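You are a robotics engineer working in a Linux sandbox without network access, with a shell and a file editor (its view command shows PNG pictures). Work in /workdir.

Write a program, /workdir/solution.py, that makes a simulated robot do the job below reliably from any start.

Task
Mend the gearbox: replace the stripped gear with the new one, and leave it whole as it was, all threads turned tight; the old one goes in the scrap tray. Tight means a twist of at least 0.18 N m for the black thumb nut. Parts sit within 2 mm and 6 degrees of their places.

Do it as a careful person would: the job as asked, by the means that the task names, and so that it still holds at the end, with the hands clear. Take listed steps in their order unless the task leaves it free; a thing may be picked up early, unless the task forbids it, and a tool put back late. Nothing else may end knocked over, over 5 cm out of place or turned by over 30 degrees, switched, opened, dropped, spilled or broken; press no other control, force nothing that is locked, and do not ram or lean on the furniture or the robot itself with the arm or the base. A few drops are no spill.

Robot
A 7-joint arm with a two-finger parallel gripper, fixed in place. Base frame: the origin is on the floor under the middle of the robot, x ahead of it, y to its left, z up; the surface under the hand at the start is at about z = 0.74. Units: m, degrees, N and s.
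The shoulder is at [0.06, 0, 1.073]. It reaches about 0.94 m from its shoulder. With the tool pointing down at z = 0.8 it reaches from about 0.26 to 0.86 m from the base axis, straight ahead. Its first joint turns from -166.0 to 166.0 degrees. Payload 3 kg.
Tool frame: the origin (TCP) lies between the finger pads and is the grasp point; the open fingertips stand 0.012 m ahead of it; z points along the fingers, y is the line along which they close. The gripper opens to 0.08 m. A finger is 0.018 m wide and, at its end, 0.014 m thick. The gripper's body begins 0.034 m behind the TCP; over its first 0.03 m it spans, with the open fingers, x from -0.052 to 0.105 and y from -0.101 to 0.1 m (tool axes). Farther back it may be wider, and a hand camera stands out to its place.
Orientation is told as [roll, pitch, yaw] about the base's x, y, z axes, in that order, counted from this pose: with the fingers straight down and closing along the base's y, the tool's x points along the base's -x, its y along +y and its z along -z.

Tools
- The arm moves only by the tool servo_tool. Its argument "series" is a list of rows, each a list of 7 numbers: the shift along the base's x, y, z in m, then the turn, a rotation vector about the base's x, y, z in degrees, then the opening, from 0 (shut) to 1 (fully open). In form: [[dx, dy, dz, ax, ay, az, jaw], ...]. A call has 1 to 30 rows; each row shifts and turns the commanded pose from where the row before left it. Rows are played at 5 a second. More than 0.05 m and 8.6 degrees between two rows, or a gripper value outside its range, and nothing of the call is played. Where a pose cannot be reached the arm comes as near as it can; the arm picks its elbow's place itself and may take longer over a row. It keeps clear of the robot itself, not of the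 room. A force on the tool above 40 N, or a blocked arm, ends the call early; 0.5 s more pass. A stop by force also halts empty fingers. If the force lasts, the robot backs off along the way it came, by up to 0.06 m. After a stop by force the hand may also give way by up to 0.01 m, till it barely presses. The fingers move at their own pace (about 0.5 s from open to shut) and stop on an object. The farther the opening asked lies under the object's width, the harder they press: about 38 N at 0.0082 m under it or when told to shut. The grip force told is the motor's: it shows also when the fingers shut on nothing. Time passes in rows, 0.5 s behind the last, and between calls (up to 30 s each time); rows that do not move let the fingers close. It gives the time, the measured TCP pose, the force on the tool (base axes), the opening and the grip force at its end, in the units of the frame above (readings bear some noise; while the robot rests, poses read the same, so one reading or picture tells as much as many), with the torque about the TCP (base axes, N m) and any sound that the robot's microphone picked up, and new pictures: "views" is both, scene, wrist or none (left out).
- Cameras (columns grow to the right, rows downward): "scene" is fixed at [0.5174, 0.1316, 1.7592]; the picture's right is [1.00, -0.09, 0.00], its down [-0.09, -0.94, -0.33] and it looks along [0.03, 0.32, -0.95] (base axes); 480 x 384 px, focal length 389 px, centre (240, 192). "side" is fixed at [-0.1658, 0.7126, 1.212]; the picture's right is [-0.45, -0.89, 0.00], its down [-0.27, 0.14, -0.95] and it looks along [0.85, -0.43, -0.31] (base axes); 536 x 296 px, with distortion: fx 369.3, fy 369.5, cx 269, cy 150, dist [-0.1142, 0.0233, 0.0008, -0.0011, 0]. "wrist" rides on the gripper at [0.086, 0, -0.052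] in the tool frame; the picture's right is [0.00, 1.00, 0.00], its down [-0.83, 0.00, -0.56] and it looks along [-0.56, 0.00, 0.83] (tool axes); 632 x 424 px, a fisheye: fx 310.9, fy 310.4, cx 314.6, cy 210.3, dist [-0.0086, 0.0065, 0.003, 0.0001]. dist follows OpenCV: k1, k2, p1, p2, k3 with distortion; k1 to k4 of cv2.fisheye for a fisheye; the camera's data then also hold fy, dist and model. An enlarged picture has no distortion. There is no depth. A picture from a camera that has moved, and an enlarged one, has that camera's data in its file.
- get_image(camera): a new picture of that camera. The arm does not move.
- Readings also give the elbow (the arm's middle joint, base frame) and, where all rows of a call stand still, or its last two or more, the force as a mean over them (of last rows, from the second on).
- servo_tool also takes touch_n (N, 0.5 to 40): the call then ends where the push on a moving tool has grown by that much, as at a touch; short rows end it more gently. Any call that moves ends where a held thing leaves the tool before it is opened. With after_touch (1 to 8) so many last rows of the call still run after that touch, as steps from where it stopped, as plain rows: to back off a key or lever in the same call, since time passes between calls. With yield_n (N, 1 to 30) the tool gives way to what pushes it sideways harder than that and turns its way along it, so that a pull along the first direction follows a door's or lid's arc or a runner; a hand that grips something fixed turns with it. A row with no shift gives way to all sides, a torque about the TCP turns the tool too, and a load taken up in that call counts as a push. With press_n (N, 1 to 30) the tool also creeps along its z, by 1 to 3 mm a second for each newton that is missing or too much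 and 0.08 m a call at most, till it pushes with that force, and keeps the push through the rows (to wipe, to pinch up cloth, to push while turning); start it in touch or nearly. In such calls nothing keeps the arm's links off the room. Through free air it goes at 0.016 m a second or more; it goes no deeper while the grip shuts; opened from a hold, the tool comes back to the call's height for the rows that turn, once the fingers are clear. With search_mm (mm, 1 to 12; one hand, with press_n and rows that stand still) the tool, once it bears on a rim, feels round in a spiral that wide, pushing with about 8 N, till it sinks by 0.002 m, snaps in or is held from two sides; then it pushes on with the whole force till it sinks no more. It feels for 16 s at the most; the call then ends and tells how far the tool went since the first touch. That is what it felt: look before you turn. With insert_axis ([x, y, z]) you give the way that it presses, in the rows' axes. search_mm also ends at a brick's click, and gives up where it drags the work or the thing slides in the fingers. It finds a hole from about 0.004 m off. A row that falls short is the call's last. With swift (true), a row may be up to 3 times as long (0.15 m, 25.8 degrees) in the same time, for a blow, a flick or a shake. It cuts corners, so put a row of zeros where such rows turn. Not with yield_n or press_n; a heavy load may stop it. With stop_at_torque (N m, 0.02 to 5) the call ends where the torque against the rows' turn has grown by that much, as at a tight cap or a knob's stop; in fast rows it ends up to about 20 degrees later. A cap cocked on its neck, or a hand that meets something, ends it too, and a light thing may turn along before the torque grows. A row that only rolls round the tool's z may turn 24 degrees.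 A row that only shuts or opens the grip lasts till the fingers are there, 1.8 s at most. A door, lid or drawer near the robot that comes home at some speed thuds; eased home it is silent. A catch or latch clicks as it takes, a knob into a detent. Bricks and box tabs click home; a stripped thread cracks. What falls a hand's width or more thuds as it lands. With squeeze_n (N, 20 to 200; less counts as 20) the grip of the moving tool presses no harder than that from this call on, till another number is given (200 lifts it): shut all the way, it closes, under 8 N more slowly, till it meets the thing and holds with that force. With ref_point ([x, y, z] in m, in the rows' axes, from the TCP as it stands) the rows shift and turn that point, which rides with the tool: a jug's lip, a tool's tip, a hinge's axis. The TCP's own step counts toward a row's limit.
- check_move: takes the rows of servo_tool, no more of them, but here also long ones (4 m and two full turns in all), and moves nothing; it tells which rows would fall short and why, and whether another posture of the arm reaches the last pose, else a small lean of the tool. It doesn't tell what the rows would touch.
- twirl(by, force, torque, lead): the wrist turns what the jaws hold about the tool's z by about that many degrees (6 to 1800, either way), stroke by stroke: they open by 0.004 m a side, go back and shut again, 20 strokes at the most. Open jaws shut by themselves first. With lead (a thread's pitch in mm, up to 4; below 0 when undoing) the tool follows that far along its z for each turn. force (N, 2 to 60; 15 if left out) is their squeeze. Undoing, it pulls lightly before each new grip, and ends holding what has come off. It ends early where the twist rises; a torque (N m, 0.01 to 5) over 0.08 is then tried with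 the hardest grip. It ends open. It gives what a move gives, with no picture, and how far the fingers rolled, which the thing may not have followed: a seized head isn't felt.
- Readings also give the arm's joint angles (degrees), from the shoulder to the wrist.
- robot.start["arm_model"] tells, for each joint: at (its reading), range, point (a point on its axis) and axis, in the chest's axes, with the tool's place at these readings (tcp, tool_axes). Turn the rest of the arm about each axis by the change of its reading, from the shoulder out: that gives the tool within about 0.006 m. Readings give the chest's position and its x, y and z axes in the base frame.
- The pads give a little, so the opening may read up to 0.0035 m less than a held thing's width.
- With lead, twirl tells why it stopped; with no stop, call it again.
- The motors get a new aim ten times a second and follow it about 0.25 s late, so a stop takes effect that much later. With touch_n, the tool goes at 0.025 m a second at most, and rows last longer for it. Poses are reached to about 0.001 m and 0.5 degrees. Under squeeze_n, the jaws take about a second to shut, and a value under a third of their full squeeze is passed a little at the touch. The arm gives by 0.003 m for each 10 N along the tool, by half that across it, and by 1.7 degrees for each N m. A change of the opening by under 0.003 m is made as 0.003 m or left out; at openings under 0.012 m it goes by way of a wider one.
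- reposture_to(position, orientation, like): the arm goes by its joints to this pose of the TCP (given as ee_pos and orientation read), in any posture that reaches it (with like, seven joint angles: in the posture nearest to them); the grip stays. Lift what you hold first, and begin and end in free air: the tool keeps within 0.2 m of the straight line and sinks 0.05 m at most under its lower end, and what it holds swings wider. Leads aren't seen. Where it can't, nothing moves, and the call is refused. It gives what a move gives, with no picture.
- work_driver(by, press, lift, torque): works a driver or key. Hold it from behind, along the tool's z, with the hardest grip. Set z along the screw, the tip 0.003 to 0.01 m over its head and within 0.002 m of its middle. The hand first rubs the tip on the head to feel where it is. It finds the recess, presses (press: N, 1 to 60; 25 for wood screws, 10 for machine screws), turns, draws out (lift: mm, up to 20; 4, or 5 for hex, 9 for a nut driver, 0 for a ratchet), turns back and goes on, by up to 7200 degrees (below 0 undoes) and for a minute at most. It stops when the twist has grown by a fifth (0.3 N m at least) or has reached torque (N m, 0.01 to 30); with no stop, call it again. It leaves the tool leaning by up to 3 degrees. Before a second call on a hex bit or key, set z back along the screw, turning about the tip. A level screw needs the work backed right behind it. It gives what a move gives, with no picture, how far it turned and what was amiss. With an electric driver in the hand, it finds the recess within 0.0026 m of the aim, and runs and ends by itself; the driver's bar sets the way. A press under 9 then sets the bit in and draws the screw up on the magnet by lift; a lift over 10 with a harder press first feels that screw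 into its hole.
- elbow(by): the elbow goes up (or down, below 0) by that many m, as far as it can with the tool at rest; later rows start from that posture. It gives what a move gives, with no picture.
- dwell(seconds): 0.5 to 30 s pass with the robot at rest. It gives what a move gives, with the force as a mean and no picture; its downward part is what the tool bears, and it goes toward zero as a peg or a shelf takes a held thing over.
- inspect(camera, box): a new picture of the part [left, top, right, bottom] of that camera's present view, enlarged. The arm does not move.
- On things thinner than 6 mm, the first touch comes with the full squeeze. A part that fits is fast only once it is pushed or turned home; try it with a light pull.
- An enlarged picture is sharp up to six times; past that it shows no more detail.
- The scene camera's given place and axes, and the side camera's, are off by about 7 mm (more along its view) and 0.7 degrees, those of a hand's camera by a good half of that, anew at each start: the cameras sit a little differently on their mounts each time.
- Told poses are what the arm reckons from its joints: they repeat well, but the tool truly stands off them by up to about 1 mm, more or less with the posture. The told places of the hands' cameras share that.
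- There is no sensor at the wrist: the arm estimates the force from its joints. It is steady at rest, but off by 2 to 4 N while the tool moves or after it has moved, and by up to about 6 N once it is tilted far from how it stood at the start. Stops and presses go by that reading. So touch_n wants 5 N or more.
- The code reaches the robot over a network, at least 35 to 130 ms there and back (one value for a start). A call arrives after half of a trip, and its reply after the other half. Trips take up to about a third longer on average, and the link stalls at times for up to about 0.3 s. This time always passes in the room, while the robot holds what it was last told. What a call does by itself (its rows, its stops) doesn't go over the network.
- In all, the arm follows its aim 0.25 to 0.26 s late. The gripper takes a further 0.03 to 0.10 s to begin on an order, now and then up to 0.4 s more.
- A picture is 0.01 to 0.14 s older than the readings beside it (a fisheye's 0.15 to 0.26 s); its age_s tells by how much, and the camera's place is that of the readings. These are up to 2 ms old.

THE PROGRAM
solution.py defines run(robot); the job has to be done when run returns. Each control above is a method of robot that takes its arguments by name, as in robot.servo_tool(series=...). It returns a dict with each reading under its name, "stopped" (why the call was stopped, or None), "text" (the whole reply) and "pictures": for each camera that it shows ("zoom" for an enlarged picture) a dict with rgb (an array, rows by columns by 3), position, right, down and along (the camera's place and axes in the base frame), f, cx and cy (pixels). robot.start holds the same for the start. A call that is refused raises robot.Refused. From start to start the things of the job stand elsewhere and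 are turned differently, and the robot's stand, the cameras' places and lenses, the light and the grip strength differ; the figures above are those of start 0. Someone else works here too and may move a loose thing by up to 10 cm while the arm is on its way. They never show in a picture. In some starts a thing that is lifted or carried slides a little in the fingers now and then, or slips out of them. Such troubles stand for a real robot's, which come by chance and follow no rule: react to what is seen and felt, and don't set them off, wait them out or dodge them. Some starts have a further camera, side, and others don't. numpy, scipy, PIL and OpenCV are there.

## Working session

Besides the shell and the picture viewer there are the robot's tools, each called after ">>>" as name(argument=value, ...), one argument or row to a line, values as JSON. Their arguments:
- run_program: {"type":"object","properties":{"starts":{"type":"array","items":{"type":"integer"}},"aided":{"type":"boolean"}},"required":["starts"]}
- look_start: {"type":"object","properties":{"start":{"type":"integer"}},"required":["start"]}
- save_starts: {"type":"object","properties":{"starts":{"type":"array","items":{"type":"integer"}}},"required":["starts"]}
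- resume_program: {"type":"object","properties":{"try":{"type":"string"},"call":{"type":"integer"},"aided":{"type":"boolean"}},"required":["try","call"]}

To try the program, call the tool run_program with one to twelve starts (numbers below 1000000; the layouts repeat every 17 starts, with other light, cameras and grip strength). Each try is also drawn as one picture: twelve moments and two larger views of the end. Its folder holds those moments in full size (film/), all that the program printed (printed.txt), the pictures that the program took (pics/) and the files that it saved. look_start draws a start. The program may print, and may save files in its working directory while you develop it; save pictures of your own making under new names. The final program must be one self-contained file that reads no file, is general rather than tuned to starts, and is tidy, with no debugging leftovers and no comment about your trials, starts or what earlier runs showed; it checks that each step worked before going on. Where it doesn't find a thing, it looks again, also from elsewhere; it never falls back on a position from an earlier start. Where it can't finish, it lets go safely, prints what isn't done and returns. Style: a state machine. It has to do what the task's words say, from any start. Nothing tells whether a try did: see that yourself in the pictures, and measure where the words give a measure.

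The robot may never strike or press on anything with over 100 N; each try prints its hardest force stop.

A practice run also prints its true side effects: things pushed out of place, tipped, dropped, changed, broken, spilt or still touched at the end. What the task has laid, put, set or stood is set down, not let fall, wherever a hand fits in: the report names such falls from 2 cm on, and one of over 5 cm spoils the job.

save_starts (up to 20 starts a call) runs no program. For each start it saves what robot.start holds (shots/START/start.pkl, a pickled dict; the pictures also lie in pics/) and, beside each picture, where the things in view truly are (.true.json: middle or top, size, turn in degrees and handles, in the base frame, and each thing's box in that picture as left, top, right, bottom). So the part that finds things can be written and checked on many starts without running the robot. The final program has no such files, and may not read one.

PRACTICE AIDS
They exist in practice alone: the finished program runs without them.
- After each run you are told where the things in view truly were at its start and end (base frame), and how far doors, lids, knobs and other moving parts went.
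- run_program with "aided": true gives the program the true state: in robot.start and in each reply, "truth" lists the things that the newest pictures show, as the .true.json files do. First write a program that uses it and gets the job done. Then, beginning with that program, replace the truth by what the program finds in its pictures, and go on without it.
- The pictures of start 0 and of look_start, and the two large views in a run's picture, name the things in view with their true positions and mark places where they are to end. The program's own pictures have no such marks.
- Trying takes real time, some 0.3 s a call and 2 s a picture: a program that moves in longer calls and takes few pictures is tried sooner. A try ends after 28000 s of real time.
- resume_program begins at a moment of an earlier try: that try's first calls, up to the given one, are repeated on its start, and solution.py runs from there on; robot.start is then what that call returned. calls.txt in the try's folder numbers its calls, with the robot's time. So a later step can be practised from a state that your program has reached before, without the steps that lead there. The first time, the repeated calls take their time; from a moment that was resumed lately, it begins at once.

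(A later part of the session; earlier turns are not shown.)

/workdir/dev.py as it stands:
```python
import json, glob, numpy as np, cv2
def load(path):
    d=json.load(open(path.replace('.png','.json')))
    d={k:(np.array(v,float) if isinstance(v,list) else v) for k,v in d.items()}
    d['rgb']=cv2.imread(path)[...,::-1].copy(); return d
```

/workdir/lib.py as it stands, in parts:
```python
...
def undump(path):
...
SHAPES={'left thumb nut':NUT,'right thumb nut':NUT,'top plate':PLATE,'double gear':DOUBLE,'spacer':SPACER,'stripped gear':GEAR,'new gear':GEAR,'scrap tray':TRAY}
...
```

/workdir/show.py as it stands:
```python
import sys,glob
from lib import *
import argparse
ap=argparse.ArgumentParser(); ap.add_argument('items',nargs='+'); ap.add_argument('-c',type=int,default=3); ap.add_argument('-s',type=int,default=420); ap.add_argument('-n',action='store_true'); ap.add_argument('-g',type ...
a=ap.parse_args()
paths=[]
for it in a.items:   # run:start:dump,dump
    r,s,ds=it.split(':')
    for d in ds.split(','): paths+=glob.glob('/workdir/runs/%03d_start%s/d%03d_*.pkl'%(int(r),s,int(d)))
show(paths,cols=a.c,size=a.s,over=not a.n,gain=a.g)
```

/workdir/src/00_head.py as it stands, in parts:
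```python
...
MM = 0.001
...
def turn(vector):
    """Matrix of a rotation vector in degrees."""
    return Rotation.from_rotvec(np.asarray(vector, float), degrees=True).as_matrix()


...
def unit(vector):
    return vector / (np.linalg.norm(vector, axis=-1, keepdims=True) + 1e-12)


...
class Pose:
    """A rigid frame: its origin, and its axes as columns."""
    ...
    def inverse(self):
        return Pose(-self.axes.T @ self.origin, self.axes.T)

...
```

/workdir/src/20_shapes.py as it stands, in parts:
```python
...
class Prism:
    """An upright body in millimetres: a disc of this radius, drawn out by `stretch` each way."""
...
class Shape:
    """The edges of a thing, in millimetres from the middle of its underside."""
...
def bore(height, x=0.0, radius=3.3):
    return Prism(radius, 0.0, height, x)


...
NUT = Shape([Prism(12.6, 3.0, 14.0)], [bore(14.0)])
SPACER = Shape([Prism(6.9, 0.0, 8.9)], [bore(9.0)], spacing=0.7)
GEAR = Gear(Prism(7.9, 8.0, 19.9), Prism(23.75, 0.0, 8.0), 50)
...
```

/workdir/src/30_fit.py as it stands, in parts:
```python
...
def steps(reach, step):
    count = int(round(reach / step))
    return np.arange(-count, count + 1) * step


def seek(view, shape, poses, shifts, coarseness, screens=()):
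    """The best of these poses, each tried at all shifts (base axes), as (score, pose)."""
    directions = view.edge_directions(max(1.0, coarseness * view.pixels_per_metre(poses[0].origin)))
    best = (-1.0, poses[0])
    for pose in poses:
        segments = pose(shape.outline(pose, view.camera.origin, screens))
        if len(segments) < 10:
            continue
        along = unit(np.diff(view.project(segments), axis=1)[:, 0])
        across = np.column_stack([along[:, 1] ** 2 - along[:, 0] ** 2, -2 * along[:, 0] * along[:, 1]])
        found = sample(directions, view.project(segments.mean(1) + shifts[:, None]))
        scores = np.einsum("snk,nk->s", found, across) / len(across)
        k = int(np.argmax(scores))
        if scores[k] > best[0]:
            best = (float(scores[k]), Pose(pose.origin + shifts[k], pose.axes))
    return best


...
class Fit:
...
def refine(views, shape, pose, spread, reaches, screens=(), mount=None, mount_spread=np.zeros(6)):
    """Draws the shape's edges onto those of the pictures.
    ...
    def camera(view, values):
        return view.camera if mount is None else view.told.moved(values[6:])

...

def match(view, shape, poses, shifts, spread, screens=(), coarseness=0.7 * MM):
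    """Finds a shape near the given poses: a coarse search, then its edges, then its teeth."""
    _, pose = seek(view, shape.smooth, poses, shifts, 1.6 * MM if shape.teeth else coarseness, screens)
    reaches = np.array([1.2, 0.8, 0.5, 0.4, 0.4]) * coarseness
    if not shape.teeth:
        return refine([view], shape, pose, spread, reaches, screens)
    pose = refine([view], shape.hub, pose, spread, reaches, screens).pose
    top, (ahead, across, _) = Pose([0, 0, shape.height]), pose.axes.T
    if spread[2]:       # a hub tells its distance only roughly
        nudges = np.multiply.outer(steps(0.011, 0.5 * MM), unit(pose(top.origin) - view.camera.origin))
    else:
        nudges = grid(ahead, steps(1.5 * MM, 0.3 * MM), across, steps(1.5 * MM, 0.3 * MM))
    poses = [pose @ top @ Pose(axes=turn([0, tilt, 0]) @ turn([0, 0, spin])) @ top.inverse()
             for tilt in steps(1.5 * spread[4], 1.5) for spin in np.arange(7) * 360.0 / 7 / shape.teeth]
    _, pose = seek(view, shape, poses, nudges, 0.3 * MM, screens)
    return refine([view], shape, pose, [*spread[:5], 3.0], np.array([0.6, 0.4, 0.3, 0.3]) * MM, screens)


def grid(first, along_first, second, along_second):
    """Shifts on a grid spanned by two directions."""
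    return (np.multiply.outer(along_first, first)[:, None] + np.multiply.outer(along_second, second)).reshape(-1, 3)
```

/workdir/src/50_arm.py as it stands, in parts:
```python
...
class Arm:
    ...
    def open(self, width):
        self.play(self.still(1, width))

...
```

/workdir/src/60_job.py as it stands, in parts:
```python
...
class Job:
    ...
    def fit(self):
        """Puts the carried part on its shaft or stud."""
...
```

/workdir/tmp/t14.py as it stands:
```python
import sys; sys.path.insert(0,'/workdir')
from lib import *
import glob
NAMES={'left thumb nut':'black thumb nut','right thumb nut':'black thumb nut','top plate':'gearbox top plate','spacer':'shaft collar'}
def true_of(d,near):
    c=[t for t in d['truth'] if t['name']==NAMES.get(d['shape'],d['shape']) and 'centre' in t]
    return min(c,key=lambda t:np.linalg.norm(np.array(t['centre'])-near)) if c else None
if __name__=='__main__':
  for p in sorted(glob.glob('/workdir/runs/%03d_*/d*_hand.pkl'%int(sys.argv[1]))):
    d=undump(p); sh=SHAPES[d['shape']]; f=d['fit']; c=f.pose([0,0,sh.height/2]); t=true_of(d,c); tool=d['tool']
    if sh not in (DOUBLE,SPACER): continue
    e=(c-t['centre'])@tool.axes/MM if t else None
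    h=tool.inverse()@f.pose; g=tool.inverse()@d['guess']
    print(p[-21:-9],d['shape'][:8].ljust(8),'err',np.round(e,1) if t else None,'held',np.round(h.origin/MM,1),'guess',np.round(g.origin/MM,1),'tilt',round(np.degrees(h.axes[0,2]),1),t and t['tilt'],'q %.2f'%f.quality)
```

```bash
cd /workdir && python3 tmp/t14.py 16 2>&1 | cut -c1-170; grep -h "seat check" runs/016_*/log.txt | awk '{print $4,$5,$6,$7,$8,$9}' | tr '\n' ';' | cut -c1-2600
```

```text
tart170/d016 spacer   err [-2.2  0.5  1. ] held [-0.5  0.5 14.6] guess [ 1.3 -0.  13.8] tilt -1.7 0 q 0.91
tart170/d019 double g err [ 1.   0.6 -0.9] held [-0.4  0.8 28.8] guess [-0.1  0.  29. ] tilt -1.1 1 q 0.88
tart171/d015 spacer   err [-1.6  0.4  0.2] held [-0.5  0.  13.1] guess [ 0.7  0.  13.3] tilt -1.8 0 q 0.97
tart171/d018 double g err [-0.3  0.7 -1.1] held [ 0.4  0.1 28.8] guess [ 0.1  0.  28.7] tilt -0.6 0 q 0.87
tart173/d015 spacer   err [-1.9 -0.8  0.4] held [-1.4 -0.  14.5] guess [ 0.1  0.  13.6] tilt -1.6 0 q 0.97
tart173/d018 double g err [-0.8 -0.7 -0.8] held [-0.3 -0.3 29. ] guess [-0.5  0.  28.7] tilt -0.9 0 q 0.89
tart175/d015 spacer   err [-1.7  0.6  0.3] held [-1.2  0.2 14.6] guess [ 0.  -0.  14.2] tilt -1.2 0 q 0.95
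tart175/d018 double g err [ 0.7  0.5 -4.6] held [-2.4  0.3 24.3] guess [-1.   0.  28.9] tilt 11.9 0 q 0.52
tart175/d020 double g err [-0.3  0.3 -0.8] held [ 0.9 -0.  29.4] guess [ 0.3  0.  29.5] tilt -0.8 0 q 0.80
tart176/d015 spacer   err [-1.4  0.6  0.3] held [-1.   0.3 13.3] guess [ 0.6  0.  12.8] tilt -1.6 0 q 0.98
tart176/d018 double g err [-0.3 -0.  -0.2] held [ 0.7  0.5 29.2] guess [ 0.2  0.  29.4] tilt -0.9 0 q 0.90
tart179/d015 spacer   err [-1.2 -0.3 -0.3] held [-1.7 -0.1 14.7] guess [-1.   0.  14.3] tilt -1.4 0 q 0.96
tart179/d018 double g err [-0.2 -0.4 -0.7] held [ 0.  -0.2 28.7] guess [-0.2  0.  29.3] tilt -0.4 1 q 0.86
tart180/d017 spacer   err [-0.9 -0.1  1.1] held [-0.8 -0.5 14.1] guess [ 0.3  0.  13.4] tilt -1.5 0 q 0.94
tart180/d020 double g err [ 1.9 -0.7 -4.2] held [-1.8 -0.1 23.7] guess [ 0.1 -0.  29. ] tilt 12.4 1 q 0.57
tart180/d022 double g err [ 0.6 -0.6  0.1] held [ 0.6 -0.1 29.2] guess [ 0.2  0.  29.2] tilt -0.5 0 q 0.87
tart182/d015 spacer   err [-1.5  0.2 -0.1] held [-1.3  0.1 14.3] guess [ 0.1 -0.  13.7] tilt -1.5 0 q 0.98
tart182/d018 double g err [ 0.3  0.1 -3.8] held [-2.5  0.4 25.7] guess [-0.6 -0.  28.9] tilt 9.5 0 q 0.59
tart182/d019 double g err [ 0.2 -0.4 -0.1] held [-0.7 -0.  28.9] guess [-2.5  0.4 25.7] tilt -1.0 10 q 0.90
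tart183/d017 spacer   err [-1.5 -0.6  0.1] held [-1.6 -0.6 13.3] guess [-0.1  0.  13. ] tilt -1.6 0 q 0.95
tart183/d020 double g err [-0.2 -0.8 -0.4] held [-0.1 -0.4 29.1] guess [-0.3  0.  29.2] tilt -0.8 1 q 0.86
True [ 0.2434 -0.2866 0.6699] ;True [ 0.6386 -1.0076 0.9588] ;True [ 0.6102 -0.1683 0.6701] ;True [ 0.3699 0.0202 -0.1038] ;True [ 0.3342 -0.0634 0.0785] ;True [ 0.3047 -0.1405 0.4122] ;True [0.3538 0.2544 0.1994]  ;True [0.4703 0.2651 0.0721]  ;True [ 0.3453 -0.7307 0.8675] ;True [ 0.7663 -0.8939 0.462 ];True [ 0.792 -0.8663 0.6248] ;True [ 0.5826 -0.2035 0.2089] ;True [ 0.2583 -0.1141 0.2137] ;True [0.243 0.1091 0.5196]  ;True [ 0.3202 -0.5984 0.3053] ;True [ 0.4439 -0.0554 0.6097] ;True [0.1888 0.3404 0.5781]  ;True [1.2122 0.1718 0.5742]  ;True [0.3741 0.0645 0.5076]  ;True [-0.2889 0.2843 0.1932]  ;True [ 0.2927 0.1205 -0.1562] ;True [0.6486 0.1158 0.5424]  ;True [0.3469 0.0084 0.4502]  ;True [0.4288 0.0882 0.5092]  ;True [ 0.5004 -0.4259 1.0765] ;True [ 0.5842 -0.3892 0.4472] ;True [ 0.0973 -0.7831 0.8873] ;True [0.2532 0.0547 0.137 ] ;True [ 0.0331 -0.1939 0.0808] ;True [ 0.2625 -0.3986 0.5679] ;True [ 0.1969 -0.0892 0.3728] ;True [ 0.5481 -0.5763 0.3477] ;True [0.3412 0.3384 0.3321]  ;True [ 1.5212 -0.0233 0.5858] ;True [0.2563 0.3052 0.5231]  ;True [-0.2149 0.327 -0.0642]  ;True [ 0.404 -0.1001 0.0773] ;True [ 0.4686 -0.0339 0.0596] ;True [-0.3698 0.0629 0.1026]  ;True [-0.167 0.3651 0.271 ] ;True [-0.1116 -0.7376 0.8933]  ;True [ 0.2263 0.5426 -1.1875] ;True [ 0.161 -0.5172 0.7447] ;True [0.2539 0.0164 0.2588]  ;True [ 0.0031 -0.044 0.1155] ;True [-0.1316 -0.4679 0.5484]  ;True [0.3538 0.4025 0.1984]  ;True [0.4518 0.0088 0.7942]  ;True [0.7359 0.4126 0.812 ] ;True [ 0.5021 -0.3192 0.3564] ;True [0.5279 0.0994 0.6411]  ;True [-0.0467 0.4778 0.0032]  ;True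 [ 0.2985 -0.0932 0.1182] ;True [0.6173 0.101 0.4853]  ;True [-0.0833 0.0932 0.201 ] ;True [-0.129 -0.2128 0.3304]  ;True [ 0.3896 -0.0981 0.8072] ;True [0.5248 0.0211 0.1126]  ;True [0.4149 0.0805 0.3537]  ;True [ 0.5921 0.1797 -0.1645] ;True [-0.1344 0.0185 0.0113]  ;True [-0.1856 0.104 -0.1068]  ;True [-0.1286 -0.0412 -0.1679]  ;True [0.287 0.1883 0.1706]  ;True [-0.0639 -0.3472 0.5879]  ;True [-0.0904 -1.684 0.4617]  ;True [ 0.1084 -0.4375 0.4459] ;True [0.3158 0.0942 0.0982]  ;True [ 0.0471 -0.0632 0.1274] ;True [ 0.2067 -0.12 0.411 ];True [ 0.0812 -0.2945 0.2474] ;True [ 0.3306 -0.3706 0.3668] ;
```

```bash
cd /workdir && cat > tmp/t20.py <<'E'
import sys; sys.path.insert(0,'/workdir'); sys.path.insert(0,'/workdir/tmp')
from lib import *
from t14 import true_of
import glob
def hand_fit(d,sh,round_=True):
    tool=d['tool']; held=tool.inverse()@d['guess']
    poses=[tool@Pose(axes=turn([0,t,0]))@held for t in steps(12.,4.)]
    shifts=grid(tool.axes[:,0],steps(0.01,0.7*MM),tool.axes[:,2],steps(0.01,0.7*MM))
    return match(d['view'],sh,poses,shifts,[0.004,0.001,0.004,0.7,4.0,0],d['screens'])
if __name__=='__main__':
  D=[undump(p) for p in sorted(glob.glob('/workdir/runs/016_*/d*_hand.pkl'))]
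  for r,h,b in [(6.9,8.9,3.3),(6.8,8.9,3.3),(6.8,8.7,3.3),(6.75,8.8,3.25),(6.8,8.8,3.15),(6.8,8.6,3.2)]:
    sh=Shape([Prism(r,0.,h)],[bore(h+0.1,0,b)],spacing=0.7); E=[]
    for d in D:
        if d['shape']!='spacer': continue
        f=hand_fit(d,sh); c=f.pose([0,0,0.0045]); t=true_of(d,c); tool=d['tool']
        E.append([*((c-t['centre'])@tool.axes/MM),np.degrees((tool.inverse()@f.pose).axes[0,2]),f.quality])
    print(r,h,b,np.mean(E,0).round(2),np.std(E,0).round(2))
  for name in ('left thumb nut','right thumb nut','new gear','top plate'):
    E=[]
    for d in D:
        if d['shape']!=name: continue
        sh=SHAPES[name]; f=d['fit']; c=f.pose([0,0,sh.height/2]); t=true_of(d,c); tool=d['tool']
        E.append([*((c-t['centre'])@tool.axes/MM),np.degrees((tool.inverse()@f.pose).axes[0,2]),f.quality])
    print(name,np.mean(E,0).round(2),np.std(E,0).round(2),np.min(E,0)[-1])
E
python3 tmp/t20.py
```

```text
6.9 8.9 3.3 [-1.56  0.05  0.27 -1.56  0.95] [0.35 0.5  0.43 0.17 0.02]
6.8 8.9 3.3 [-0.96  0.06 -0.13 -1.31  0.96] [0.35 0.5  0.43 0.16 0.02]
6.8 8.7 3.3 [-0.01  0.03 -0.92 -1.84  0.96] [0.35 0.51 0.43 0.16 0.02]
6.75 8.8 3.25 [-0.32  0.05 -0.64 -1.26  0.96] [0.34 0.49 0.4  0.17 0.01]
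6.8 8.8 3.15 [-0.27  0.04 -0.68 -1.18  0.96] [0.31 0.5  0.44 0.19 0.02]
6.8 8.6 3.2 [ 0.46  0.03 -1.32 -1.71  0.96] [0.33 0.5  0.42 0.22 0.02]
left thumb nut [-0.29 -0.08 -0.62  0.02  0.93] [0.52 0.38 0.44 0.17 0.01] 0.9143251340727298
right thumb nut [-0.07 -0.08 -0.6   0.01  0.94] [0.38 0.58 0.43 0.19 0.02] 0.9106351861776317
new gear [-0.14 -0.06 -0.64  0.27  0.88] [0.57 0.3  0.45 1.94 0.02] 0.8408657655670247
top plate [ 0.13 -0.15 -0.04  0.43  0.75] [0.43 0.5  0.4  0.17 0.04] 0.6934511087610556
```

```bash
cd /workdir && python3 - <<'E'
import re
p='src/30_fit.py'; s=open(p).read()
a=s.index('def match('); b=s.index('def grid(')
s=s[:a]+'''def match(view, shape, poses, shifts, spread, screens=(), coarseness=0.7 * MM):
    """Finds a shape near the given poses: a coarse search, then its edges, then a gear's teeth."""
    reaches = np.array([1.2, 0.8, 0.5, 0.4, 0.4]) * coarseness
    if not isinstance(shape, Gear):
        return refine([view], shape, seek(view, shape, poses, shifts, coarseness, screens), spread, reaches, screens)
    fits = []
    for rough, blur in [(shape.smooth, 1.6 * MM), (shape.hub, 0.7 * MM), (shape.smooth, 0.9 * MM)]:
        hub = refine([view], shape.hub, seek(view, rough, poses, shifts, blur, screens), spread, reaches, screens)
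        fits.append(match_teeth(view, shape, hub.pose, spread, screens))
        if fits[-1].quality > 0.78:
            break
    return max(fits, key=lambda fit: fit.quality)


def match_teeth(view, gear, pose, spread, screens):
    """A hub tells its distance and tilt only roughly; the teeth round it tell them well."""
    top, (ahead, across, _) = Pose([0, 0, gear.height]), pose.axes.T
    if spread[2]:
        nudges = np.multiply.outer(steps(0.011, 0.5 * MM), unit(pose(top.origin) - view.camera.origin))
    else:
        nudges = grid(ahead, steps(1.5 * MM, 0.3 * MM), across, steps(1.5 * MM, 0.3 * MM))
    poses = [pose @ top @ Pose(axes=turn([0, tilt, 0]) @ turn([0, 0, spin])) @ top.inverse()
             for tilt in steps(1.5 * spread[4], 1.5) for spin in np.arange(7) * 360.0 / 7 / gear.teeth]
    pose = seek(view, gear, poses, nudges, 0.3 * MM, screens)
    return refine([view], gear, pose, [*spread[:5], 3.0], np.array([0.6, 0.4, 0.3, 0.3]) * MM, screens)


'''+s[b:]
s=s.replace('''"""The best of these poses, each tried at all shifts (base axes), as (score, pose)."""''','''"""The best of these poses, each tried at all shifts (base axes)."""''')
s=s.replace('''            best = (float(scores[k]), Pose(pose.origin + shifts[k], pose.axes))
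    return best
''','''            best = (float(scores[k]), Pose(pose.origin + shifts[k], pose.axes))
    return best[1]
''')
open(p,'w').write(s)
p='src/20_shapes.py'; s=open(p).read()
s=s.replace("SPACER = Shape([Prism(6.9, 0.0, 8.9)], [bore(9.0)], spacing=0.7)","SPACER = Shape([Prism(6.8, 0.0, 8.8)], [bore(8.9, radius=3.15)], spacing=0.7)")
open(p,'w').write(s)
E
cat > tmp/t21.py <<'E'
from t20 import *
import time
for p in sorted(glob.glob('/workdir/runs/016_*/d*_hand.pkl')):
    d=undump(p); sh=SHAPES[d['shape']]
    if not isinstance(sh,Gear): continue
    t0=time.time(); f=hand_fit(d,sh); c=f.pose([0,0,sh.height/2]); t=true_of(d,c); tool=d['tool']
    print(p[-17:-9],d['shape'][:6],np.round((c-t['centre'])@tool.axes/MM,1),'tilt %.1f true %s q %.2f was %.2f  %.1fs'%(f.pose.tilt,t['tilt'],f.quality,d['fit'].quality,time.time()-t0))
E
cd tmp && python3 t21.py
```

```text
170/d009 stripp [ 0.2 -0.5 -0.8] tilt 23.1 true 24 q 0.77 was 0.77  2.7s
170/d013 new ge [ 0.4 -0.2 -0.6] tilt 0.9 true 0 q 0.91 was 0.91  1.0s
170/d019 double [ 1.   0.6 -0.9] tilt 1.5 true 1 q 0.88 was 0.88  1.0s
171/d009 stripp [-0.2 -1.  -0.9] tilt 33.7 true 33 q 0.75 was 0.75  2.5s
171/d012 new ge [-0.2  0.2 -0.8] tilt 0.4 true 0 q 0.85 was 0.85  0.9s
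171/d018 double [-0.3  0.7 -1.1] tilt 0.9 true 0 q 0.87 was 0.87  0.9s
173/d009 stripp [-1.  -0.9 -1.2] tilt 0.6 true 1 q 0.78 was 0.78  0.9s
173/d012 new ge [-1.  -0.2 -1.3] tilt 0.4 true 0 q 0.89 was 0.89  0.8s
173/d018 double [-0.8 -0.7 -0.8] tilt 0.9 true 0 q 0.89 was 0.89  0.9s
175/d009 stripp [ 0.1  0.  -0.7] tilt 0.5 true 0 q 0.66 was 0.66  2.6s
175/d012 new ge [-0.3 -0.1 -1.1] tilt 0.6 true 0 q 0.84 was 0.84  1.0s
175/d018 double [-0.2  0.6 -0.6] tilt 1.2 true 0 q 0.81 was 0.52  1.7s
175/d020 double [-0.3  0.3 -0.8] tilt 0.9 true 0 q 0.80 was 0.80  0.9s
176/d009 stripp [ 0.3  0.4 -0.2] tilt 0.8 true 0 q 0.75 was 0.75  2.6s
176/d012 new ge [-0.5  0.5  0.1] tilt 0.6 true 0 q 0.90 was 0.90  0.9s
176/d018 double [-0.3 -0.  -0.2] tilt 1.0 true 0 q 0.90 was 0.90  0.9s
179/d009 stripp [-0.1 -0.7 -0.9] tilt 1.1 true 0 q 0.74 was 0.74  2.5s
179/d012 new ge [-0.5 -0.  -0.6] tilt 0.4 true 0 q 0.87 was 0.87  0.9s
179/d018 double [-0.2 -0.4 -0.7] tilt 0.6 true 1 q 0.86 was 0.86  0.9s
180/d009 stripp [ 0.8 -0.1  0. ] tilt 0.6 true 0 q 0.72 was 0.70  2.8s
180/d014 new ge [ 1.1 -0.4  0.1] tilt 0.2 true 0 q 0.85 was 0.85  1.0s
180/d020 double [ 0.9 -0.8 -0.1] tilt 1.0 true 1 q 0.85 was 0.57  1.9s
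180/d022 double [ 0.6 -0.6  0.1] tilt 0.3 true 0 q 0.87 was 0.87  1.0s
181/d009 stripp [ 0.9  1.7 -0.7] tilt 15.9 true 15 q 0.68 was 0.67  2.7s
181/d011 stripp [ 0.5  1.  -0.6] tilt 5.0 true 3 q 0.65 was 0.65  2.7s
182/d009 stripp [ 0.6  0.4 -0.7] tilt 0.8 true 0 q 0.76 was 0.76  2.7s
182/d012 new ge [ 0.1  0.  -1.1] tilt 0.9 true 0 q 0.89 was 0.89  0.9s
182/d018 double [-0.4  0.  -0.9] tilt 1.4 true 0 q 0.90 was 0.59  1.8s
182/d019 double [ 0.2 -0.4 -0.1] tilt 10.5 true 10 q 0.90 was 0.90  1.0s
183/d009 stripp [ 0.1 -0.  -0. ] tilt 9.5 true 9 q 0.72 was 0.72  2.7s
183/d011 stripp [ 0.3 -0.4  0.3] tilt 1.6 true 1 q 0.71 was 0.70  2.7s
183/d014 new ge [-0.3 -0.5 -0.5] tilt 0.1 true 0 q 0.88 was 0.88  1.0s
183/d020 double [-0.2 -0.8 -0.4] tilt 1.0 true 1 q 0.86 was 0.86  1.0s
```

```bash
cd /workdir && ls runs/016_start179/pics | head -40 | tr '\n' ' '; ls runs/016_start179/film | tr '\n' ' '; grep -n "dump\|STATE fit" runs/016_start179/log.txt | head -30 | tr '\n' ' '; python3 show.py 16:179:5,7,12,13,15,21 -n -c 3 -s 400
```

```text
000_scene.json 000_scene.png 000_side.json 000_side.png 000_wrist.json 000_wrist.png 001_zoom.json 001_zoom.png 006_zoom.json 006_zoom.png 008_zoom.json 008_zoom.png 011_zoom.json 011_zoom.png 014_zoom.json 014_zoom.png 016_zoom.json 016_zoom.png 019_zoom.json 019_zoom.png 027_wrist.json 027_wrist.png 030_wrist.json 030_wrist.png 032_zoom.json 032_zoom.png 078_zoom.json 078_zoom.png 118_zoom.json 118_zoom.png 133_zoom.json 133_zoom.png 147_zoom.json 147_zoom.png 164_zoom.json 164_zoom.png 172_zoom.json 172_zoom.png 173_zoom.json 173_zoom.png 00_0s.png 01_23s.png 02_58s.png 03_84s.png 04_111s.png 05_143s.png 06_198s.png 07_248s.png 08_312s.png 09_386s.png 10_506s.png 11_623s.png 34:   @ dump 1 chart 40:   @ dump 2 look 84:   @ dump 3 look 127: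   @ dump 4 look 150:   @ dump 5 look 173:   @ dump 6 look 198:   @ dump 7 look 211:   @ dump 8 look 214:   @ dump 9 hand 225:   @ dump 10 look 233:   @ dump 11 look 242:   # STATE fit new gear 246:   @ dump 12 hand 259:   @ dump 13 look 267:   @ dump 14 look 276:   # STATE fit spacer 280:   @ dump 15 hand 295:   @ dump 16 look 303:   @ dump 17 look 313:   # STATE fit double gear 317:   @ dump 18 hand 332:   @ dump 19 look 340:   @ dump 20 look 349:   # STATE fit top plate 353:   @ dump 21 hand 366:   @ dump 22 look 374:   @ dump 23 look 383:   # STATE fit right thumb nut 387:   @ dump 24 hand 399:   @ dump 25 look 
```

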